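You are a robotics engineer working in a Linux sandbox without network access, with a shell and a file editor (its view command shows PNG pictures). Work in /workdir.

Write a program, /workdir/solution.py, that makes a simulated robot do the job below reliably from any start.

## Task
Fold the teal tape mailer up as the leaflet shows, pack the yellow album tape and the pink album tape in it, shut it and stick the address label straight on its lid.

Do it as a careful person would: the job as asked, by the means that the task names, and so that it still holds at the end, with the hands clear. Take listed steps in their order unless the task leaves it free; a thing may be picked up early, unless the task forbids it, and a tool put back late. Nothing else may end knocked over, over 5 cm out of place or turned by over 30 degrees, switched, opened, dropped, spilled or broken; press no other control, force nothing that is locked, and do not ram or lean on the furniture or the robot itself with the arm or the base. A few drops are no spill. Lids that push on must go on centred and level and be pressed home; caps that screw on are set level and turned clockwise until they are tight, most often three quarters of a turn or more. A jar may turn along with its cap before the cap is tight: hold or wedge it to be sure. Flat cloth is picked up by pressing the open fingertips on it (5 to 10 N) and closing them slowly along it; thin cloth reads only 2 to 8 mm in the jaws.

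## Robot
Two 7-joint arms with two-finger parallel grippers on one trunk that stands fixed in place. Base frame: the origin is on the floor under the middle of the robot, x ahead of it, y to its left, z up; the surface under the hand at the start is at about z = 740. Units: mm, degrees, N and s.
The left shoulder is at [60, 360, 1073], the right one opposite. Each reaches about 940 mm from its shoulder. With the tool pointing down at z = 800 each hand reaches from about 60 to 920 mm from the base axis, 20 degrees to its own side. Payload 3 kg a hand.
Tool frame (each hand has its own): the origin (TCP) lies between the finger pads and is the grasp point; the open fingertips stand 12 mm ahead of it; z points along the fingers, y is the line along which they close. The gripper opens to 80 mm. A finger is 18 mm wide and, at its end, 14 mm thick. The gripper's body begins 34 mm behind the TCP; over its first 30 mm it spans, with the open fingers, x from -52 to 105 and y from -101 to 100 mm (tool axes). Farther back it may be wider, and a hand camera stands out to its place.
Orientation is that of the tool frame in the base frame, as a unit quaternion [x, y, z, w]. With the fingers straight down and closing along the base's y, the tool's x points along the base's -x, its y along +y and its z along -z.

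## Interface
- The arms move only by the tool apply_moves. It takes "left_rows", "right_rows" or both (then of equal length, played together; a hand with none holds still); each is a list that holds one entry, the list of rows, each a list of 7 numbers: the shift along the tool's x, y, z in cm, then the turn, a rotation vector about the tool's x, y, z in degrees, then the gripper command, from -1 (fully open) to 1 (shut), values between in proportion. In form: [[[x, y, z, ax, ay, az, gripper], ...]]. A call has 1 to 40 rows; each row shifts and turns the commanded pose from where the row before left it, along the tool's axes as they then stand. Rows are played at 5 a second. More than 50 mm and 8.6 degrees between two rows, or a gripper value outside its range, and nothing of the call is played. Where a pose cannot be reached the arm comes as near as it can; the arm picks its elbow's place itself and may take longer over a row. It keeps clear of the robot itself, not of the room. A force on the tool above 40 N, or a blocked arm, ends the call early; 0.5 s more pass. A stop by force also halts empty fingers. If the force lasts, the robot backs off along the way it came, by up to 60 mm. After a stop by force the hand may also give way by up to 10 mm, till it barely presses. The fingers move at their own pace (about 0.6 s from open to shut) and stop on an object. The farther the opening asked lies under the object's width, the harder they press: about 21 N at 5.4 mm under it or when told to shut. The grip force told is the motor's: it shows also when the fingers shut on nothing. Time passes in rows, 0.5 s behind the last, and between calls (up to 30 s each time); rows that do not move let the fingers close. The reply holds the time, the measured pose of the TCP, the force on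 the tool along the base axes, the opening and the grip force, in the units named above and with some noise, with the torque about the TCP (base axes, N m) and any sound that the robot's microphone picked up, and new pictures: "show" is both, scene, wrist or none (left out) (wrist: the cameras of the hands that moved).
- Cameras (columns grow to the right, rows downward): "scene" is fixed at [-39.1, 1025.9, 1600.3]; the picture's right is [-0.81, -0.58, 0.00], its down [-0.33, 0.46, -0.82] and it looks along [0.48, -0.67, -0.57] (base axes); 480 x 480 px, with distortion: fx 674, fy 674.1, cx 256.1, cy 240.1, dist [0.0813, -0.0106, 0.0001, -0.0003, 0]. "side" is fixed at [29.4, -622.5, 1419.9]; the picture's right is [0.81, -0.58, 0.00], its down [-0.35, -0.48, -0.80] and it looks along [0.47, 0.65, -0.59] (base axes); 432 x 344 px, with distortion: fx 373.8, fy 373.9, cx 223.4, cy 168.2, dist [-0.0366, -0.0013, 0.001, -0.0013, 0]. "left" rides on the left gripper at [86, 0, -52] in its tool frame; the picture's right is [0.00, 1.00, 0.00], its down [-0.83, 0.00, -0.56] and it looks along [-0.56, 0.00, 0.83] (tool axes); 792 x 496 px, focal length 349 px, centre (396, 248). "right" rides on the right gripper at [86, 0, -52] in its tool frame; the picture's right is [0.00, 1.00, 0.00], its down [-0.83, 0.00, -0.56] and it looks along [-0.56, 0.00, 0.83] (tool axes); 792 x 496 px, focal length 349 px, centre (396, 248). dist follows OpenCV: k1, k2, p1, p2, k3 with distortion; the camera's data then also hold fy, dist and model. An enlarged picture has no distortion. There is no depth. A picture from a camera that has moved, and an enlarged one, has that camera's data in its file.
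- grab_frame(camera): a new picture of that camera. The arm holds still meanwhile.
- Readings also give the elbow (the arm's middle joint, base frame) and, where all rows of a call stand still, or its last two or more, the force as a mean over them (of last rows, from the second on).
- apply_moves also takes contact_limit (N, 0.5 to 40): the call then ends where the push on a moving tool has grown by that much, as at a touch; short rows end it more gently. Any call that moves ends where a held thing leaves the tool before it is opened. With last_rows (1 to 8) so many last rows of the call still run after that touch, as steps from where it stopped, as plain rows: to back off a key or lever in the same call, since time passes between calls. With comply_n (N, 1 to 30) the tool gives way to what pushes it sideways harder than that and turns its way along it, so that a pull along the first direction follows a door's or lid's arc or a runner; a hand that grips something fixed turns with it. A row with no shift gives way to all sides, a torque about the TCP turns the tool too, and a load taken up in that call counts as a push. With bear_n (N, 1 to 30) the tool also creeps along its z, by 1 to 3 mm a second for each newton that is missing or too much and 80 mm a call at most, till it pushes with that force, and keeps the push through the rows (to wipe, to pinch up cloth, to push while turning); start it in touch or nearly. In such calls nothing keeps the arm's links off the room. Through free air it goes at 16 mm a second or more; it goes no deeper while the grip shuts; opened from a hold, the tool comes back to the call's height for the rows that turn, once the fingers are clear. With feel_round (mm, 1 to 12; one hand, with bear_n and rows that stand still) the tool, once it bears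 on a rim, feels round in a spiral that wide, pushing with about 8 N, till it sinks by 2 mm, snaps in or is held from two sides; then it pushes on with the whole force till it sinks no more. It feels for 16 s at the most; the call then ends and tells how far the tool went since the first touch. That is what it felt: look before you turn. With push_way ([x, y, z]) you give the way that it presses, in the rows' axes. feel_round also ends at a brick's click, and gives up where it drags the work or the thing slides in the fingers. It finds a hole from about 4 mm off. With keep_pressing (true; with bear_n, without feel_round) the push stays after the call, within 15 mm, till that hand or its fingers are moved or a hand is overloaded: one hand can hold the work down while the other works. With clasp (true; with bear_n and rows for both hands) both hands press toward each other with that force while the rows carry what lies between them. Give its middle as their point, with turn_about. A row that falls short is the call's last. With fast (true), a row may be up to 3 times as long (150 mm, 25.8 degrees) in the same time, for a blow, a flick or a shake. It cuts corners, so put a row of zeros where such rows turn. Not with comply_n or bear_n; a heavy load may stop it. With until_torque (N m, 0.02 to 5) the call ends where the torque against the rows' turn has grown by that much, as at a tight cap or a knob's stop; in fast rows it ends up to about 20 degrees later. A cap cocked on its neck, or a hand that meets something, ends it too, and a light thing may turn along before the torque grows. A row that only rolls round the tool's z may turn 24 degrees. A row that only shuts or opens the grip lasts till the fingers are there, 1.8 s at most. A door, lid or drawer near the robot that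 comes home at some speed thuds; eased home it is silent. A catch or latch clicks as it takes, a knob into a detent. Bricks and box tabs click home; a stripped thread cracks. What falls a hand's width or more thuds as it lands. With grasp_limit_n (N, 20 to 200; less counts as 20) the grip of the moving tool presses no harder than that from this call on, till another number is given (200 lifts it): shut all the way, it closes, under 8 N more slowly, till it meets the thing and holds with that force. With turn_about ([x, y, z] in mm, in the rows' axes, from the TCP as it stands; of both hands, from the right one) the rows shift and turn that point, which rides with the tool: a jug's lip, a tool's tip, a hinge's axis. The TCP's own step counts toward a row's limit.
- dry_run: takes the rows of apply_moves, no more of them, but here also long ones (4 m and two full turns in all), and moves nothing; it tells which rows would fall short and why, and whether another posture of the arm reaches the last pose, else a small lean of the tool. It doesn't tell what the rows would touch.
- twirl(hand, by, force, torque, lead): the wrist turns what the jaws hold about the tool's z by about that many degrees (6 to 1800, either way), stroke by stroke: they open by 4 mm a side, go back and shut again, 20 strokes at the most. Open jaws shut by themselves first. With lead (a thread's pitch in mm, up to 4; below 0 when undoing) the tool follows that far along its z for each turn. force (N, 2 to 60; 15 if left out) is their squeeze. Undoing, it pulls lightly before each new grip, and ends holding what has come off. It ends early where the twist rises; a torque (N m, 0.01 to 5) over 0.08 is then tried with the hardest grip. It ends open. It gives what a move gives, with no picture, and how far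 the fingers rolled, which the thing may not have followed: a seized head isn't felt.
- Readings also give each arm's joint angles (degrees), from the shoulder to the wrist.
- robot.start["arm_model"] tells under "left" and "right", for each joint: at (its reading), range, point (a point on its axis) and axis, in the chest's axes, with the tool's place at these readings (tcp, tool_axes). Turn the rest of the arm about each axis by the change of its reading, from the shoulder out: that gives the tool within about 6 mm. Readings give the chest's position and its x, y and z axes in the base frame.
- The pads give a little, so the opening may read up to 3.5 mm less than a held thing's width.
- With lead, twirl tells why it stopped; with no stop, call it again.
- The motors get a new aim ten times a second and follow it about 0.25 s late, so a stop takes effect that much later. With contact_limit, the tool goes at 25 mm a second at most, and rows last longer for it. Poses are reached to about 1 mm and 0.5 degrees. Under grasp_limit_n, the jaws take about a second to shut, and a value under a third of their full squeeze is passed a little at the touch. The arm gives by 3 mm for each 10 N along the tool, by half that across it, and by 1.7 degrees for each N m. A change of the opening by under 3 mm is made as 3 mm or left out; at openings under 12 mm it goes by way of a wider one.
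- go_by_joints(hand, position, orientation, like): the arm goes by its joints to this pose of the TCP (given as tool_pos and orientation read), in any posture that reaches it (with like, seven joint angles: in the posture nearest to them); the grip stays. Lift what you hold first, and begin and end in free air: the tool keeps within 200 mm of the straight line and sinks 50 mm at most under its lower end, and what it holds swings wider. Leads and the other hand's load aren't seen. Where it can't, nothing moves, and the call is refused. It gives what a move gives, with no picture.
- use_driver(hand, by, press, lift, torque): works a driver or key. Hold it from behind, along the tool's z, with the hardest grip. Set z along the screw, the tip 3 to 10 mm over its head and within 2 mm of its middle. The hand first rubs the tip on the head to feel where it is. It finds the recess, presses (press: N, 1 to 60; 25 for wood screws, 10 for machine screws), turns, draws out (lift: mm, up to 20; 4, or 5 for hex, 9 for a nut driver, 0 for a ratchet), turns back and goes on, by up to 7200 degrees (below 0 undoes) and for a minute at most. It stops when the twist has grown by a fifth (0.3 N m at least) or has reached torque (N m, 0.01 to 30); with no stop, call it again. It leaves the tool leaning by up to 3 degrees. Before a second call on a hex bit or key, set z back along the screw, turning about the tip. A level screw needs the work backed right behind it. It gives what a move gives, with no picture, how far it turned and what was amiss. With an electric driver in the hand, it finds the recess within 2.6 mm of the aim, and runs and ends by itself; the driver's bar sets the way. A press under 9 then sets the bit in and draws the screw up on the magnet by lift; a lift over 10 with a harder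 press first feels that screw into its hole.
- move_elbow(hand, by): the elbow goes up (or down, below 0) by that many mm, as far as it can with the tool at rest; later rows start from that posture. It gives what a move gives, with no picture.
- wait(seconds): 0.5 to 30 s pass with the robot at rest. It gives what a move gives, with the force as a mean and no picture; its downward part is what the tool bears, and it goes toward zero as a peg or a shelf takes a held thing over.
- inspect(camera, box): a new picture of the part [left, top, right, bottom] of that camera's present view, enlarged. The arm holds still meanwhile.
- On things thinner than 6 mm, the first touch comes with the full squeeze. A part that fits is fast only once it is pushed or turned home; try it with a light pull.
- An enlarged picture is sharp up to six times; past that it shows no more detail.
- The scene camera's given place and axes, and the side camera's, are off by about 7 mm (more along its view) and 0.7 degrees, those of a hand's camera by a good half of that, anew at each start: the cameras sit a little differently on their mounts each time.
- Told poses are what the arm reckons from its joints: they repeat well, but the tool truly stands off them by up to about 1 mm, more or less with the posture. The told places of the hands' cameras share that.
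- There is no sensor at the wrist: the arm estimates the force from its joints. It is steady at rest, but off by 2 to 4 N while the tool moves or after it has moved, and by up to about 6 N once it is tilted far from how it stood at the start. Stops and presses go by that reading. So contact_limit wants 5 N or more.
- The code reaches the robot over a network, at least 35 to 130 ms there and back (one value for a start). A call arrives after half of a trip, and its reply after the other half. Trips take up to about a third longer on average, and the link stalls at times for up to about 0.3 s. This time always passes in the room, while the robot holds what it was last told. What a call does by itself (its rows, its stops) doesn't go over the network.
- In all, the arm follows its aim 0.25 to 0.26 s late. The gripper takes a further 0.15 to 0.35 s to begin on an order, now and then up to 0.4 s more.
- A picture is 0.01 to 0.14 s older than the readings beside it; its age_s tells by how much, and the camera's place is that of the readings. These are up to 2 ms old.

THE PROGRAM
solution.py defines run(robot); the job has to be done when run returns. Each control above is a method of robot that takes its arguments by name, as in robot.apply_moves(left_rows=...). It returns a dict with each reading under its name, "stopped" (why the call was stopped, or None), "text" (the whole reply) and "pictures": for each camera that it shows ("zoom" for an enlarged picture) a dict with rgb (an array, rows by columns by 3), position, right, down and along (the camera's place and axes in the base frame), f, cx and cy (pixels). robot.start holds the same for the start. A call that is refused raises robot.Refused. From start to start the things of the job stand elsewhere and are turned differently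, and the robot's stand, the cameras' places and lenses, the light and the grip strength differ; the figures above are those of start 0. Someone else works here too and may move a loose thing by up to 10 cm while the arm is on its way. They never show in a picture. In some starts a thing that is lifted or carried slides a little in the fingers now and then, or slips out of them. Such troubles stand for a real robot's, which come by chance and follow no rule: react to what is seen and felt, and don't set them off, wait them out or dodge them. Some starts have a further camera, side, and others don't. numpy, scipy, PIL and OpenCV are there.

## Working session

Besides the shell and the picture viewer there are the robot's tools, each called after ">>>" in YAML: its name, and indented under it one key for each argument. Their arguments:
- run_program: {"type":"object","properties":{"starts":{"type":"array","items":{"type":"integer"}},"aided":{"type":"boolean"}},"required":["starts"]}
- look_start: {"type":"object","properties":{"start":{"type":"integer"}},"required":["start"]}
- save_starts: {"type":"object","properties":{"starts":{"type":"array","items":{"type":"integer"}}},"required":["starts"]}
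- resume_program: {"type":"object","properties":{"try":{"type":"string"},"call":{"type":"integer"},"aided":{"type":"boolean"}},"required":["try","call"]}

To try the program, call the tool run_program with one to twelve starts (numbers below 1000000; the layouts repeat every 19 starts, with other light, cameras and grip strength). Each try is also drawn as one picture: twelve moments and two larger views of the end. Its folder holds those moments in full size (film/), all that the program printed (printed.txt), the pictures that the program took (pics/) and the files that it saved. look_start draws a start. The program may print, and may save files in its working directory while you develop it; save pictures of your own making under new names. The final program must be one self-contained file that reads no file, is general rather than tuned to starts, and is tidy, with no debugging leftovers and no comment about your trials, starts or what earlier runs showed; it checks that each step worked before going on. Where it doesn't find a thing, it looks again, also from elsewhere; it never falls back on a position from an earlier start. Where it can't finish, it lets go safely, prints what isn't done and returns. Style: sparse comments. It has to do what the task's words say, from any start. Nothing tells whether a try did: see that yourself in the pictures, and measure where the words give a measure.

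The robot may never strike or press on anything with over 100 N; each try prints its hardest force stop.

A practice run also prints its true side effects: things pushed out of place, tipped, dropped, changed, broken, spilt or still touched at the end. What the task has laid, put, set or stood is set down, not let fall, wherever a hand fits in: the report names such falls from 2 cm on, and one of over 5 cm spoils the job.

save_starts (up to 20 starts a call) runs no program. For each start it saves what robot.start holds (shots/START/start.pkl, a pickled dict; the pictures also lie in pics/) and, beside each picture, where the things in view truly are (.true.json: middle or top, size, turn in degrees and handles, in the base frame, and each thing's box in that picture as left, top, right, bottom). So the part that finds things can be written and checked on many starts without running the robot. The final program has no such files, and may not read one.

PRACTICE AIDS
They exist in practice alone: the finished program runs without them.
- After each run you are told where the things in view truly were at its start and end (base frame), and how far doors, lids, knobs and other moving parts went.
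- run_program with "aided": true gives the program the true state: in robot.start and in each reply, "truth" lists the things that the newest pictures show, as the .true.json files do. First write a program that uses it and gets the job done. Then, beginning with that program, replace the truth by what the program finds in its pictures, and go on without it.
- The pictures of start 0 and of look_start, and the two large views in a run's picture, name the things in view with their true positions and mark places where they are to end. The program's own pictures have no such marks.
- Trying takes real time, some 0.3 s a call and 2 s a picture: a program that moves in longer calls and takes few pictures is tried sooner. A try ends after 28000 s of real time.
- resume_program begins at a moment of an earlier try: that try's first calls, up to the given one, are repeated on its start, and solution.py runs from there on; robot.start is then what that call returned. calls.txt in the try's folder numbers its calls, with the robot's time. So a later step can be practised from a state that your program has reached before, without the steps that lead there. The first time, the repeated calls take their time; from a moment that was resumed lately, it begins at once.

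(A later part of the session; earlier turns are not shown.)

```bash
cd /workdir && ls && wc -l p_base.py p_eyes.py p_job.py dev.py e_full.py sites.py mock.py mk.py && cat p_base.py
```

```text
card.py
data
dev.py
e_full.py
e_lock.py
e_survey.py
exp.py
fast.py
geo.py
ikb.py
ikc.py
ikfit.py
jl.py
keep.sh
kin.py
lay.py
mk.py
mock.py
mont.py
old
ortho.py
p_base.py
p_eyes.py
p_job.py
pics
post.py
runs
shots
sites.py
solution.py
start0
t_avg.py
t_blank.py
t_box.py
t_cal.py
t_cal2.py
t_lab.py
t_mos.py
t_rack.py
t_v.py
t_v2.py
util.py
v
vt.py
  212 p_base.py
  155 p_eyes.py
  527 p_job.py
   88 dev.py
   30 e_full.py
    5 sites.py
  124 mock.py
    9 mk.py
 1150 total
import re

import cv2
import numpy as np
from scipy.optimize import least_squares
from scipy.spatial import ConvexHull
from scipy.spatial.transform import Rotation

X, Y, Z = np.eye(3)
DOWN = np.diag([-1.0, 1.0, -1.0])
SIDE = {'left': 1, 'right': -1}
OTHER = {'left': 'right', 'right': 'left'}
TABLE = 740.0
ELBOW_OUT = [-35, 69, 72, 132, -85, 63, 93]
AT_FEEDER = {'left': [-105, 50, 66, 154, -115, 20, -40], 'right': [60, 60, 15, 70, -60, 38, 20]}
OVER_LID = [5, 28, 45, 142, -130, 42, 70]


def vec(*v):
    return np.array(v, float)


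def rot(axis, deg):
    return Rotation.from_rotvec(np.asarray(axis, float) * np.radians(deg)).as_matrix()


def sin(deg):
    return np.sin(np.radians(deg))


def cos(deg):
    return np.cos(np.radians(deg))


class Failed(Exception):
    pass


def to(p=None, M=None, w=None, speed=220, rest=0):
    """A waypoint: place and axes of the tool, opening, mm/s, and rows of rest after it."""
    return p, M, w, speed, rest


def tip(p, M, w=None, speed=220, rest=0):
    """The waypoint that puts the point midway between the fingertips at p."""
    return to(p - 12 * M[:, 2], M, w, speed, rest)


def jaws(w, rest=0):
    return to(w=w, rest=rest)


def across(M, way):
    """The closing direction of the jaws, signed to agree with way."""
    return M[:, 1] * np.sign(M[:, 1] @ way)


def poke(p, push, M, **how):
    """The waypoint at which the side of the shut fingers touches p, pushing along push."""
    return tip(p - push * (9 * abs(M[:, 0] @ push) + 14 * abs(M[:, 1] @ push)), M, 0, **how)


class Frame:
    """A level frame: u points away from the robot, v to the left (to the right if side is -1)."""

    def __init__(self, origin, yaw, side=1):
        self.origin, self.yaw, self.side = np.array(origin, float), yaw, side
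        self.axes = rot(Z, yaw) * [1, side, 1]

    def of(self, hand):
        return Frame(self.origin, self.yaw, SIDE[hand])

    def at(self, u, v, z):
        return self.origin + self.axes @ vec(u, v, z)

    def dir(self, u, v, z):
        return self.axes @ vec(u, v, z)

    def local(self, p):
        return (np.asarray(p, float) - self.origin) @ self.axes

    def tool(self, camera, back=0.0, out=0.0):
        """Fingers down with the camera turned from the front towards +v, the hand leaning towards +u and +v."""
        lean = rot(Y, back) @ rot(X, -self.side * out)
        return rot(Z, self.yaw) @ lean @ rot(Z, -self.side * camera) @ DOWN

    def tip(self, u, v, z, M, w=None, **how):
        return tip(self.at(u, v, z), M, w, **how)

    def press(self, u, v, z, M, w, depth):
        """Waypoints that set the fingertips gently on a surface at height z and press depth mm into it."""
        p, give = self.at(u, v, z), Z + M[2, 2] * M[:, 2]
        return [tip(p + 9 * Z, M, w, rest=1), tip(p - min(2, depth) * Z, M, speed=14), tip(p - depth * give / give[2], M, speed=25)]


BASE = Frame((0, 0, TABLE), 0)


def line(start, way):
    """The poses (place, axes, opening), one for each row, that lead from start through the waypoints."""
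    (p, M, gap), poses = start, []
    for q, N, w, speed, rest in way:
        q, N, gap = p if q is None else q, M if N is None else N, gap if w is None else w
        turn = Rotation.from_matrix(M.T @ N).as_rotvec(degrees=True)
        n = max(1, int(np.ceil(max(np.linalg.norm(q - p) * 5 / speed, np.linalg.norm(turn) / 8.4) - 1e-4)))
        poses += [(p + (q - p) * k / n, M @ rot(turn, k / n), gap) for k in range(1, n + 1)]
        poses += poses[-1:] * rest
        p, M = q, N
    return poses


def from_shoulder(hand, p, M):
    """The wrist as seen from its shoulder."""
    return p - 210 * M[:, 2] - vec(60, 360 * SIDE[hand], 1073)


def rows(start, path):
    return [[[*map(float, M.T @ (q - p) / 10), *map(float, Rotation.from_matrix(M.T @ N).as_rotvec(degrees=True)), 1 - gap / 40]
             for (p, M, _), (q, N, gap) in zip([start] + path, path)]]


def padded(paths):
    n = max(map(len, paths.values()))
    return {h: path + path[-1:] * (n - len(path)) for h, path in paths.items()}


class Arms:
    """Plays waypoints. goal is where each hand should be, aim where the robot was last told to hold it."""

    def __init__(self, robot):
        self.robot, self.last, self.heard = robot, robot.start, ''
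        self.aim = {h: (*self.pose(h), float(np.clip(self.width(h), 0, 80))) for h in SIDE}
        self.goal = dict(self.aim)

    def pose(self, hand):
        return (np.array(self.last[hand + '_tool_pos'], float),
                Rotation.from_quat(self.last[hand + '_orientation']).as_matrix())

    def fingertips(self, hand):
        p, M = self.pose(hand)
        return p + 12 * M[:, 2]

    def width(self, hand):
        return self.last[hand + '_width']

    def force(self, hand):
        return np.array(self.last.get(hand + '_mean force', self.last[hand + '_force']), float)

    def send(self, paths, **options):
        """One call. Returns the row in which it was stopped, or None."""
        self.last = self.robot.apply_moves(**{h + '_rows': rows(self.aim[h], path) for h, path in paths.items()}, **options)
        self.aim.update({h: path[-1] for h, path in paths.items()})
        lines = self.last['text'].split('\n')
        self.heard += ''.join(t for t in lines if t.startswith('heard'))
        stop = self.last['stopped']
        for h in SIDE:
            if stop or any(t.startswith(h + ' hand out of reach') for t in lines):
                self.aim[h] = (*self.pose(h), self.aim[h][2])
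        self.note(lines, stop)  #D
        if stop:
            return int((re.findall(r'row (\d+)', stop) or [min(map(len, paths.values()))])[0])

    def go(self, ways, **options):
        """Plays waypoints for one or both hands; after a stop it goes on slowly. False if a touch ended the move."""
        ways = {**{h: [to()] for h in SIDE if self.aim[h] is not self.goal[h]}, **ways}
        paths = padded({h: line(self.goal[h], way) for h, way in ways.items()})
        goals, stops, slow = {h: path[-1] for h, path in paths.items()}, 0, 0
        while any(paths.values()):
            paths = padded({h: line(self.aim[h], [to(*pose, speed=20 if i < slow else 245) for i, pose in enumerate(path)])
                            for h, path in paths.items()})
            row = self.send({h: path[:40] for h, path in paths.items()}, **options)
            paths = {h: path[40 if row is None else max(row - 2, 0):] for h, path in paths.items()}
            stops, slow = stops + (row is not None), 0 if row is None else 3
            if row and ('contact_limit' in options or stops > 1):
                break
            if row:
                paths = {h: paths.get(h) or [goals.get(h, self.goal[h])] for h in SIDE}
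                paths = padded(paths)
        self.goal.update({h: self.aim[h] for h in paths})
        touched = stops > 0 and 'contact_limit' in options
        if not touched and any(np.linalg.norm(self.aim[h][0] - goal[0]) > 20 for h, goal in goals.items()):
            raise Failed(self.last['stopped'] or 'a hand did not get to its place')
        return not touched

    def travel(self, hand, *way):
        """The same way through free air, bowed forward where the wrist would come too near the shoulder."""
        bowed = []
        for p, M, gap in line(self.goal[hand], way)[:-1]:
            x, y, z = from_shoulder(hand, p, M)
            bowed.append(to(p + X * max(0, np.sqrt(max(285 ** 2 - y * y - z * z, 0)) - abs(x)), M, gap, 245))
        return bowed + [way[-1]]

    def wait(self, seconds):
        self.last = self.robot.wait(seconds=seconds)

    def shortfall(self, hand, way):
        """What the robot has against these waypoints; nothing if it reaches them all."""
        text = self.robot.dry_run(**{hand + '_rows': rows(self.aim[hand], [(p, M, 80) for p, M, *_ in way])})['text']
        return text if 'fall short' in text else ''

    def swing(self, hand, waypoint, like):
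        """Goes to a waypoint by the joints, into the posture nearest to like."""
        p, M = waypoint[:2]
        try:
            self.last = self.robot.go_by_joints(hand=hand, position=p.tolist(), like=like,
                                                orientation=Rotation.from_matrix(M).as_quat().tolist())
        except self.robot.Refused:
            return False
        arrived = np.linalg.norm(self.pose(hand)[0] - p) < 5
        self.aim[hand] = self.goal[hand] = (*((p, M) if arrived else self.pose(hand)), self.aim[hand][2])
        return arrived
```

```bash
cd /workdir && cat p_eyes.py
```

```text
# ---- seeing

def teal(r, g, b):
    return np.clip((g - r) / (g + r + 20) / 0.4, -0.1, 1.5)


def wood(r, g, b):
    return np.clip((r - g) / (r + g + 20) / 0.15, -0.2, 1.3)


def not_wood(r, g, b):
    return -wood(r, g, b)


def pale(r, g, b):
    return np.sqrt((r + g + b) / 300)


def colour(r, g, b):
    return 4 * np.log(np.dstack([r, g, b]) + 25)


def block(us, vs, zs):
    return np.array([(u, v, z) for u in us for v in vs for z in zs], float)


class Shape:
    """Convex parts, or else anticlockwise chains of edges, inside which a feature of the picture is higher than outside."""

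    def __init__(self, feature, *parts, convex=True):
        self.feature, self.parts, self.convex = feature, [np.array(part, float) for part in parts], convex

    def outline(self, eye, spacing):
        """Points on the outline as it is seen from eye, with their outward normals."""
        points, normals = [], []
        for part in self.parts:
            if self.convex:
                order = ConvexHull((part - eye)[:, :2] / (eye - part)[:, 2:]).vertices
                part = part[[*order, order[0]]]
            for a, b in zip(part, part[1:]):
                n = max(1, round(np.linalg.norm(b - a) / spacing))
                normal = np.cross(b - a, eye - a)
                points += [a + (b - a) * (k + 0.5) / n for k in range(n)]
                normals += [normal / np.linalg.norm(normal)] * n
        return np.array(points), np.array(normals)


HALF = [(282.7, 0), (282.7, 52), (276, 66), (262, 72.6), (227, 72.6), (221, 78.5), (202.5, 129), (167, 129), (144, 114), (127, 96), (119, 80),
        (115.5, 87), (114, 112), (99.5, 137.5), (58, 137.5), (57.7, 150), (53.8, 151), (50.7, 215.5), (-50.7, 215.5), (-53.8, 151), (-57.7, 150),
        (-58, 137.5), (-99.5, 137.5), (-114, 112), (-115.5, 87), (-117.6, 85), (-117.6, 11), (-110, 7.3), (-107, 0)]
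BLANK = Shape(teal, [(u, v, 2.8) for u, v in HALF], [(u, -v, 2.8) for u, v in HALF[::-1]], convex=False)
BOX = Shape(teal, block((-58, 58), (-89.4, 89.4), (0, 63)), block((-54.3, 58), (-89.4, 89.4), [62.5]))
MAT = Shape(not_wood, [(240, 0, 0), (0, 0, 0), (0, -1100, 0)], convex=False)
HOLDER = Shape(wood, block((-60, 60), (-62.5, 62.5), (0, 8)))
TAPE_TOPS = [block((-54.5, 54.5), (v - 8.5, v + 8.5), [78]) for v in (-35, 35)]
LABEL = Shape(pale, block((-45, 45), (-30, 30), [0]))


class View:
    """A picture from a hand's camera. mount is the shift and turn by which that camera sits off its told place."""

    def __init__(self, picture, mount, opening):
        self.rgb, self.mount, self.shift, self.features = picture['rgb'].astype(np.float32), mount, np.zeros(3), {}
        self.position = np.array(picture['position'], float)
        self.axes = np.array([picture[k] for k in ('right', 'down', 'along')], float).T
        self.f, self.centre = picture['f'], vec(picture['cx'], picture['cy']) - 0.5
        row, column = np.indices(self.rgb.shape[:2])
        aside, low = abs(column - picture['cx']), row - 332
        self.fingers = (low > 0) & (aside > 1.65 * opening - 25) & (aside < 1.8 * opening + 73 + low * (0.7 + 0.006 * opening))

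    def eye(self):
        return self.position + self.shift + self.axes @ self.mount[:3]

    def pixels(self, points):
        local = (points - self.eye()) @ (self.axes @ rot(self.mount[3:], 1))
        return self.centre + self.f * local[..., :2] / np.maximum(local[..., 2:], 1e-3)

    def sample(self, feature, points, blur=0.7):
        """The feature at a table of points; nan where they are not in sight."""
        if (feature, blur) not in self.features:
            image = cv2.GaussianBlur(feature(*cv2.split(self.rgb)), (0, 0), blur)
            image[self.fingers] = np.nan
            self.features[feature, blur] = image
        where = np.clip(self.pixels(points), -9, 9999).astype(np.float32)
        return cv2.remap(self.features[feature, blur], where, None, cv2.INTER_LINEAR, borderValue=(np.nan,) * 3)

    def step(self, shape, points, across, blur=0.7):
        """How much the feature falls across these points; for colour, how much it changes."""
        change = self.sample(shape.feature, points - across, blur) - self.sample(shape.feature, points + across, blur)
        return change if change.ndim == 2 else np.linalg.norm(change, axis=2)

    def match(self, shape, origin, axes, reach):
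        """The outline points that have an edge within reach, its pixels and normals, and how many points are in sight."""
        points, normals = shape.outline((self.eye() - origin) @ axes, 5)
        placed, normals = origin + points @ axes.T, normals @ axes.T
        pixel = normals * np.linalg.norm(placed - self.eye(), axis=1)[:, None] / self.f
        offsets = np.arange(-reach, reach + 0.1, 0.25)
        steps = self.step(shape, placed[:, None] + offsets[:, None] * pixel[:, None], 1.5 * pixel[:, None])
        seen = np.isfinite(steps).all(1)
        best = np.nan_to_num(steps * (1 - 0.3 * (offsets / reach) ** 2)).argmax(1)
        good = seen & (steps[range(len(best)), best] > 0.15) & (abs(offsets[best]) < reach)
        found = placed + offsets[best, None] * pixel
        outward = self.pixels(found + pixel) - self.pixels(found)
        return points[good], self.pixels(found)[good], outward[good] / np.linalg.norm(outward[good], axis=1)[:, None], seen.sum()


def scan(views, shape, near, reach, pitch, turns):
    """The frame near this one in which the shape's outline shows best, and how well it shows."""
    steps = [np.arange(-r, r + 0.1, pitch) for r in np.broadcast_to(reach, 2)]
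    origins, best = near.origin + block(*steps, [0]), (-np.inf, near)
    for turn in turns:
        axes, total, count = rot(Z, near.yaw + turn), 0, 0
        for view in views:
            points, normals = shape.outline((view.eye() - near.origin) @ axes, max(1.5 * pitch, 6))
            fall = view.step(shape, origins[:, None] + points @ axes.T, pitch * normals @ axes.T, max(pitch / 3, 0.7))
            total, count = total + np.nansum(np.minimum(fall, 1), axis=1), count + np.isfinite(fall).sum(1) + 0.25 * len(points)
        score = total / count
        if score.max() > best[0]:
            best = score.max(), Frame(origins[score.argmax()], near.yaw + turn)
    return best[1], best[0]


def fit(views, shape, origin, axes, reaches, give=(30, 30, 0.2, 0.03, 0.03, 10), slack=()):
    """The shift and turn in its own axes that lay the shape on the edges seen, and the share of its outline that fits.
    give is how far each of them may be expected to go; slack lists further (array, give) to be found along with them."""
    x = np.concatenate([np.zeros(6)] + [array for array, _ in slack])
    sigma = np.concatenate([give] + [spread for _, spread in slack])

    def misses(x):
        at = 6
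        for array, _ in slack:
            array[:], at = x[at:at + len(array)], at + len(array)
        p, M = origin + axes @ x[:3], axes @ rot(x[3:6], 1)
        return np.concatenate([np.sum((view.pixels(p + points @ M.T) - pixels) * normals, axis=1)
                               for view, (points, pixels, normals, _) in zip(views, matches)])

    for reach in reaches:
        matches = [view.match(shape, origin + axes @ x[:3], axes @ rot(x[3:6], 1), reach) for view in views]
        x = least_squares(lambda x: np.r_[reach / 2 * np.arctan(misses(x) * 3 / reach), x / sigma], x, x_scale=sigma, max_nfev=15).x
        missed = abs(misses(x))
    return x[:6], np.sum(missed < 2) / max(sum(m[3] for m in matches), 20)


def settle(views, shape, frame, reaches=(5, 3), **how):
    x, share = fit(views, shape, frame.origin, frame.axes, reaches, **how)
    return Frame(frame.at(x[0], x[1], 0), frame.yaw + x[5]), share


def locate(views, shape, near, reach, turn, pitch=8):
    """Where the shape lies, within reach mm and turn degrees of near, and the share of its outline that fits there."""
    frame, _ = scan(views, shape, near, reach, pitch, np.arange(-turn, turn + 1, 6))
    frame, _ = scan(views, shape, frame, 1.5 * pitch, pitch / 4, np.arange(-4.5, 5, 1.5))
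    return settle(views, shape, frame)
```

```bash
cd /workdir && sed -n 1,330p p_job.py
```

```text
class Pinch:
    """A grip on the front wall, up mm above its crease and v mm from its middle."""

    def __init__(self, frame, up, v, out=0):
        self.frame, self.up, self.v, self.out, self.lean = frame, up, v, out, 0

    def at(self, tilt=0, lean=0, dz=0, inward=0, **how):
        """The floor is tipped up about its back crease by tilt; the wall leans from the vertical by lean."""
        f, r = self.frame, 113 - inward
        crease = f.at(56.5 - r * cos(tilt), self.v, 1.4 + r * sin(tilt))
        return tip(crease + (self.up + dz) * f.dir(sin(lean), 0, cos(lean)), f.tool(90, lean, self.out), **how)


class Job:
    def __init__(self, robot):
        self.robot, self.arms = robot, Arms(robot)
        self.go, self.wait = self.arms.go, self.arms.wait
        self.box = self.pinch = None
        self.lane = 0

    def park(self, **ways):
        """Takes these hands, each by its own first waypoints, up to where they overlook the table."""
        home = {h: tip(vec(395, self.lane + 235 * SIDE[h], TABLE + 325), BASE.tool(0, 20), 80) for h in ways}
        if any(ways.values()):
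            self.go({h: way or [to()] for h, way in ways.items()})
        try:
            self.go({h: self.arms.travel(h, home[h]) for h in ways})
        except Failed:
            if any(self.arms.fingertips(h)[2] < TABLE + 140 for h in ways):
                raise
        for h in ways:
            self.arms.swing(h, home[h], ELBOW_OUT)

    # ---- front and back wall

    def take_front_wall(self, A, B):
        """A holds the blank down while B lifts its front edge and takes it between the jaws."""
        a, b = self.box.of(A), self.box.of(B)
        MA, MB, ahead = a.tool(0, 30), b.tool(90), b.dir(1, 0, 0)

        def edge(t, r, v):
            return b.at(56.5 - r * cos(t), v, r * sin(t))

        def shove(t, lean, speed):
            M = b.tool(90, lean)
            return tip(edge(t, 167.5 + t / 20, 25) - 14 * across(M, ahead), M, speed=speed)

        def pad(p, lean, w, deep=0, **how):
            M = b.tool(90, lean)
            return tip(p + across(M, ahead) * w / 2 + deep * M[:, 2], M, w, **how)

        self.go({A: [a.tip(100, 22, 90, MA, 80)], B: [b.tip(-140, 25, 120, b.tool(60), 0), b.tip(-140, 25, 80, MB)]})
        self.snap(A, B)  #D
        self.go({A: [a.tip(100, 22, 40, MA, 80)] + a.press(100, 22, 7.3, MA, 80, 8), B: [b.tip(-140, 25, 30, MB)]})
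        self.tell('hold', A)  #D
        self.go({B: b.press(-137, 25, 0, MB, 0, 1) + [b.tip(-125, 25, -0.3, MB, speed=12)]})
        self.tell('push', B)  #D
        self.go({B: [shove(3, 0, 12), shove(10, 0, 40), shove(20, -6, 60), shove(30, -12, 60)]})
        self.tell('shove', B)  #D
        self.wait(2)
        self.go({B: [b.tip(-140, 25, 60, b.tool(90, -12), speed=100), pad(b.at(-132, 60, 45), -15, 44),
                     pad(b.at(-130, 60, 7), -15, 44, speed=80)]})
        self.tell('hop', B)  #D
        top = edge(40, 172, 60)
        self.go({B: [pad(b.at(-114, 60, 7), -15, 44, speed=30)]
                 + [pad(edge(t, 172, 60), lean, 44, 10, speed=60) for t, lean in ((12, -18), (22, -24), (32, -30), (40, -35))]})
        self.tell('scoop', B)  #D
        self.go({B: [pad(top, -35, 40, 24, speed=40), pad(top, -35, 20, 24), pad(edge(40, 171, 60), -35, 0, 24, speed=15, rest=3)]})
        self.tell('pinch', A, B)  #D
        self.expect_grip(B, 1.5, 5, 'the front wall')
        pinch = Pinch(b, 40, 60)
        self.go({B: [pinch.at(t, lean, speed=80) for t, lean in ((22, -25), (12, -12), (4, 0))] + [pinch.at(dz=-13, speed=14, rest=2)]})
        pinch.up = b.local(self.arms.fingertips(B))[2] - 0.4
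        if 'MOCK' in globals(): pinch.up = 33  #D
        self.tell('stood', A, B)  #D
        self.go({A: [a.tip(105, 22, 40, MA), a.tip(60, 140, 150, a.tool(30))], B: [pinch.at(dz=2)]})
        self.pinch = pinch

    def expect_grip(self, hand, least, most, what):
        if 'MOCK' in globals(): return  #D
        if not least <= self.arms.width(hand) <= most:
            raise Failed(f'{what} is not in the {hand} hand')

    def site(self, worker=None):
        """Where the box is folded: on the table, in the free lane, and not too near the working hand's shoulder."""
        x = max(self.edge + 72, min(465 if worker else 440, self.edge + 165))
        if worker == 'right':
            x = max(x, 125 + np.sqrt(max(312 ** 2 - (160 + self.lane) ** 2, 0)))
        return Frame((x, self.lane, TABLE), 0)

    def slide(self, hand, site):
        """The hand on the front wall draws the box to this site."""
        if np.linalg.norm(site.origin - self.box.origin) + abs(site.yaw - self.box.yaw) > 1:
            pinch = self.pinch
            way = [pinch.at(lean=pinch.lean, dz=2)]
            self.box, pinch.frame = site, site.of(hand)
            self.go({hand: way + [pinch.at(lean=pinch.lean, dz=2, speed=80), pinch.at(lean=pinch.lean)]})
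            self.tell('slid', hand)  #D

    def crease_back_wall(self, A, B):
        """Turns the floor over like a page while A holds the lid down, so that the back wall stays up after."""
        a, pinch = self.box.of(A), self.pinch
        M = a.tool(10, 10)
        self.go({A: [a.tip(150, 60, 120, M, 50), a.tip(210, 35, 50, M)] + a.press(210, 35, 7.3, M, 50, 7)})
        self.tell('lid', A)  #D
        self.go({B: [pinch.at(t, lean, speed=90) for t, lean in
                     ((10, 0), (25, 0), (40, 0), (55, -5), (70, -10), (85, -18), (100, -22))]
                 + [pinch.at(100, -22, inward=5, speed=20)]})
        self.tell('T100', B)  #D
        self.go({A: [a.tip(215, 40, 40, M), a.tip(215, 60, 290, M), a.tip(150, 200, 290, M), a.tip(10, 260, 280, a.tool(45))]})
        self.tell('off', B)  #D
        self.go({B: [pinch.at(t, lean, inward=d, speed=90) for t, lean, d in
                     ((105, -13, 4), (112, -5, 3), (118, 2, 4), (125, 10, 3), (131, 14, 4), (138, 22, 3))]})
        self.tell('T138', B)  #D
        self.wait(5)
        self.go({B: [pinch.at(t, lean, speed=120) for t, lean in
                     ((120, 0), (100, -20), (80, -30), (60, -30), (40, -22), (20, -10), (4, 0))] + [pinch.at(speed=15)]})
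        self.tell('turned', B)  #D
        self.snap(A)  #D

    def hold_wall(self, hand, up, v, out, lean):
        f = self.box.of(hand)
        self.pinch = pinch = Pinch(f, up, v, out)
        self.go({hand: [f.tip(-56.5, v + 28, 105, f.tool(90, 0, out), 24), pinch.at(dz=45),
                        pinch.at(lean=lean, speed=80), jaws(0, rest=3)]})
        self.tell('take', hand)  #D
        self.expect_grip(hand, 1.5, 5, 'the front wall')

    def off_wall(self, hand, by):
        p, M, _ = self.arms.goal[hand]
        return [jaws(17, rest=1), to(p - by * M[:, 2])]

    def hand_over(self, hand, up, v, out, then_lean):
        """The free hand takes the front wall and the other one lets go of it."""
        other = OTHER[hand]
        g = self.box.of(other)
        self.hold_wall(hand, up, v, out, -3)
        self.go({other: self.off_wall(other, 65) + [g.tip(-30, 130, 120, g.tool(0, 0, 20), 0)],
                 hand: [to(rest=3), self.pinch.at(lean=then_lean, dz=-1)]})
        self.pinch.lean = then_lean
        self.tell('handed', hand)  #D

    # ---- ears and side walls

    def push_ear(self, f, end, angle, M, r=30, wall=90):
        """The waypoint that holds an ear of the front (end 1) or back wall (end -1) folded in by angle."""
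        up, inward, side = f.dir(-end * cos(wall), 0, sin(wall)), f.dir(end * sin(wall), 0, cos(wall)), f.dir(0, 1, 0)
        along, push = side * cos(angle) + inward * sin(angle), inward * cos(angle) - side * sin(angle)
        return poke(f.at(-end * 56.5, 84, 1.4) + 38 * up + r * along - 1.4 * push, push, M, speed=70)

    def fold_back_ear(self, hand):
        f = self.box.of(hand)
        M, N = f.tool(0, 0, 20), f.tool(50, -15, 35)

        def outer(u, v, z, w=80, **how):
            return tip(f.at(u, v, z) - (w / 2 + 7) * across(N, f.dir(1, 1, 0)), N, w, **how)

        self.go({hand: [outer(30, 140, 120), outer(55, 145, 62), outer(100, 146, 56), outer(100, 130, 32, speed=100)]})
        self.tell('be', hand)  #D
        self.go({hand: [outer(72, 130, 32, speed=70), outer(52, 127, 32, speed=70), outer(36, 120, 33, 70, speed=70),
                        outer(26, 110, 34, 60, speed=70)]})
        self.tell('be1', hand)  #D
        self.go({hand: [outer(26, 130, 45, 60), outer(22, 145, 85, 60), f.tip(35, 155, 85, f.tool(0, -10), 0),
                        f.tip(44, 150, 44, f.tool(0, -10), speed=120)]
                 + [self.push_ear(f, -1, angle, f.tool(0, lean, out), wall=wall)
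                    for angle, lean, out, wall in ((45, -12, 4, 80), (90, -12, 14, 82), (140, -10, 20, 78))]})
        self.tell('be140', hand)  #D
        self.wait(3)
        self.go({hand: [f.tip(10, 85, 45, M, speed=120), f.tip(0, 110, 90, M)]})
        self.tell('bef', hand)  #D

    def fold_front_ear(self, hand, most):
        f = self.box.of(hand)
        M = f.tool(0, 0, 20)
        self.go({hand: [f.tip(-82, 122, 100, f.tool(10, 6, 8), 0), f.tip(-80, 119, 42, f.tool(10, 6, 8), speed=120)]
                 + [self.push_ear(f, 1, angle, f.tool(0, back, out), 35) for angle, back, out in ((10, 6, 8), (45, 3, 12), (90, 0, 20))]
                 + [self.push_ear(f, 1, most, M)]})
        self.tell('fe', hand)  #D
        self.wait(3)
        self.go({hand: [f.tip(-15, 85, 45, M, speed=120), f.tip(0, 110, 90, M)]})
        self.tell('fef', hand)  #D

    def raise_side(self, hand, tilt, sag, most):
        """The other hand tips the box back so that a finger gets under the side flap and can fold it up."""
        f, other, pinch = self.box.of(hand), OTHER[hand], self.pinch
        normal = f.dir(sin(tilt), 0, cos(tilt))
        start = f.at(56.5 - 108.5 * cos(tilt), 88, 1.4 + 108.5 * sin(tilt))

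        def under(angle, out, deep=18, **how):
            M = f.tool(25, tilt - 49, out)
            p = start + 96 * (f.dir(0, cos(angle), 0) + sin(angle) * normal)
            push = f.dir(0, -sin(angle), 0) + cos(angle) * normal
            push -= M[:, 2] * (push @ M[:, 2])
            push /= np.linalg.norm(push)
            return poke(p + deep * M[:, 2] - 2 * push, push, M, **how)

        def tipped(t):
            return pinch.at(t, t - sag * min(1, (t + 20) / 55), dz=-2 * (t == 0), speed=70)

        self.go({hand: [f.tip(-20, 160, 160, f.tool(20, 0, -5), 0), under(-5, -10, -40)], other: [tipped(t) for t in (17, 35, tilt)]})
        self.tell('tilt', hand, other)  #D
        self.go({hand: [under(-5, -10, -15), under(-5, -10, speed=80)] + [under(angle, out, speed=70) for angle, out in
                        ((10, -8), (25, 0), (45, 8), (65, 15), (80, 18), (88, 18), most)]})
        self.tell('l100', hand)  #D
        self.wait(2)
        self.go({hand: [under(70, 15), under(45, 8), under(40, 8, -20), f.tip(-20, 195, 160, f.tool(10))]})
        self.go({other: [tipped(t) for t in (35, 17, 3, 0)]})
        self.tell('flat', hand, other)  #D

    def square_walls(self, hand):
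        """Stands the back wall upright; the holding hand then rests on its ear and keeps it so."""
        f, other = self.box.of(hand), OTHER[hand]
        M = f.tool(0)

        def behind(angle, r=203, **how):
            return f.tip(65.5 + r * cos(angle), 30, 1.4 + r * sin(angle), M, 0, **how)

        self.go({hand: [f.tip(0, 120, 260, M, 0), behind(65, 275), behind(50, 240), behind(50)]
                 + [behind(angle, speed=150) for angle in (60, 70, 80, 90)] + [behind(97, speed=100)],
                 other: [self.pinch.at(lean=-8, speed=50)]})
        self.tell('u97', hand, other)  #D
        self.go({other: [self.pinch.at(lean=lean, speed=10, rest=2) for lean in (0, 4, 7)]})
        self.tell('lean7', other)  #D
        self.go({hand: [behind(85), behind(80, 260), f.tip(0, 150, 260, M), f.tip(0, 200, 150, f.tool(0, 0, 10))]})
        self.tell('square', other)  #D

    def roll_side(self, hand):
        """Rolls the side flap up, over the ears and down inside."""
        f = self.box.of(hand)

        def inner(v, z, w, out=10, **how):
            M = f.tool(0, 0, out)
            return tip(f.at(0, v, z) + (w / 2 + 7) * across(M, f.dir(0, 1, 0)), M, w, **how)

        self.go({hand: [inner(200, 110, 0, 0), inner(192, 76, 0, 0), inner(169, 88, 0, 5, speed=80), inner(150, 101, 14, speed=60),
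                        inner(132, 109, 25, speed=60), inner(114, 113, 36, speed=50, rest=1), inner(98, 114, 36, speed=40)]})
        self.tell('r90', hand)  #D
        self.go({hand: [inner(*c, speed=35, rest=1) for c in ((86, 108, 36), (77, 96, 36), (63, 85, 36), (52, 68, 36, 8),
                                                              (47, 47, 39, 4), (50, 36, 36, 0), (52, 23, 36, -5))]})
        self.tell('hooked', hand)  #D
        self.mark('hooked' + hand)  #D
        self.lock_side(hand)

    def lock_side(self, hand):
        """A rolling squeeze brings the tabs over their slots; the inner finger keeps them there while the palm presses."""
        f, other = self.box.of(hand), OTHER[hand]

        def astride(v, out, z=24, w=None, speed=10, rest=0):
            return f.tip(0, v, z, f.tool(0, 0, out), w, speed=speed, rest=rest)

        self.arms.heard = ''
        for attempt in range(5):
            self.go({hand: [astride(79, -5, w=0, speed=25, rest=3), astride(82, -3), astride(83, 0, rest=2), astride(84, 6, rest=2)]})
            self.tell('sq', hand)  #D
            self.go({hand: [astride(85, 0, rest=3)], other: [self.pinch.at(dz=-1, speed=10)]})
            self.tell('sq0', hand)  #D
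            if self.arms.width(hand) < 11:
                self.go({hand: [jaws(14, rest=2), astride(95 + attempt, -2, rest=2), astride(95 + attempt, -2, 12, rest=3)]})
                self.tell('press', hand)  #D
            if self.arms.heard.count('click') >= 2 or 'MOCK' in globals():
                self.go({hand: [astride(86, 0, 21, 20, 20), astride(85, 0, 90, speed=80)]})
                return
            self.go({hand: [astride(83, 0, w=22, speed=20), astride(80, -5, speed=20)]})
        raise Failed(f'the tabs of the {hand} wall are not home')

    def erect(self):
        A = self.holder
        B = OTHER[A]
        self.take_front_wall(A, B)
        self.slide(B, self.site())
        self.mark('slid')  #D
        self.crease_back_wall(A, B)
        self.mark('turned')  #D
        self.sides()

    def sides(self):
        A = self.holder
        B = OTHER[A]
        self.fold_back_ear(A)
        self.hand_over(A, 23, 69, 22, -10)
        self.mark('handed')  #D
        self.slide(A, self.site(B))
        self.fold_back_ear(B)
        self.fold_front_ear(B, 150)
        self.raise_side(B, 44, 25, (100, 20))
        self.mark('raised')  #D
        self.square_walls(B)
        self.roll_side(B)
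        self.mark('first')  #D
        self.hand_over(B, 40, 56, 25, -3)
        self.slide(B, self.site(A))
        self.fold_front_ear(A, 155)
        self.raise_side(A, 39, 6, (94, 16))
        self.pinch.lean = -1
        self.go({B: [self.pinch.at(lean=-1, dz=-2, speed=20)]})
        self.mark('raised2')  #D
        self.roll_side(A)
        a, b = self.box.of(A), self.box.of(B)
        self.park(**{A: [a.tip(0, 130, 180, a.tool(0, 15))]})
        self.slide(B, Frame((self.site().origin[0], max(self.lane + 40, -45), TABLE), 0))
        b = self.box.of(B)
        if 'MOCK' in globals(): mock_lid(self)  #D
        self.park(**{B: self.off_wall(B, 40) + [b.tip(-62, 90, 130, b.tool(70, 5, 10)), b.tip(-50, 150, 200, b.tool(30, 15))]})
        self.tell('tray')  #D
        self.mark('tray')  #D

    # ---- tapes

    def pack(self, tape, floor, foot, lean):
        """Takes a standing tape by its faces and lays it in the box, lowering its foot first."""
        hand = 'right'
        f, b = Frame(tape.origin, 0, -1), self.box.of(hand)
        M, N = f.tool((tape.yaw + 200) % 180 - 20), b.tool(90, -lean)
        above = f.tip(-np.clip(tape.origin[0] - self.edge - 170, 0, 35), 0, 150, M, speed=150)
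        gate = b.tip(min(-40, self.edge + 190 - b.origin[0]), 170, 170, b.tool(80), speed=150)

        def over(d, low=0, **how):
            return b.tip(foot + (8.5 + low) * cos(lean) - (56 + d) * sin(lean), 0,
                         floor + (8.5 + low) * sin(lean) + (56 + d) * cos(lean), N, **how)

        self.go({hand: self.arms.travel(hand, jaws(45), gate, above)})
        self.snap(hand)  #D
        self.go({hand: [f.tip(0, 0, 97, M, speed=100, rest=1)]})
        self.snap(hand)  #D
        self.go({hand: [f.tip(0, 0, 64, M, speed=60), jaws(0, rest=4)]})
        self.snap(hand)  #D
        self.tell('tape', hand)  #D
        self.expect_grip(hand, 13, 19, 'the tape')
        self.go({hand: [f.tip(0, 0, 95, M, speed=60), above]})
        self.go({hand: self.arms.travel(hand, gate, b.tip(-45, 40, 170, b.tool(90, -15), speed=150), over(110, speed=150))})
```

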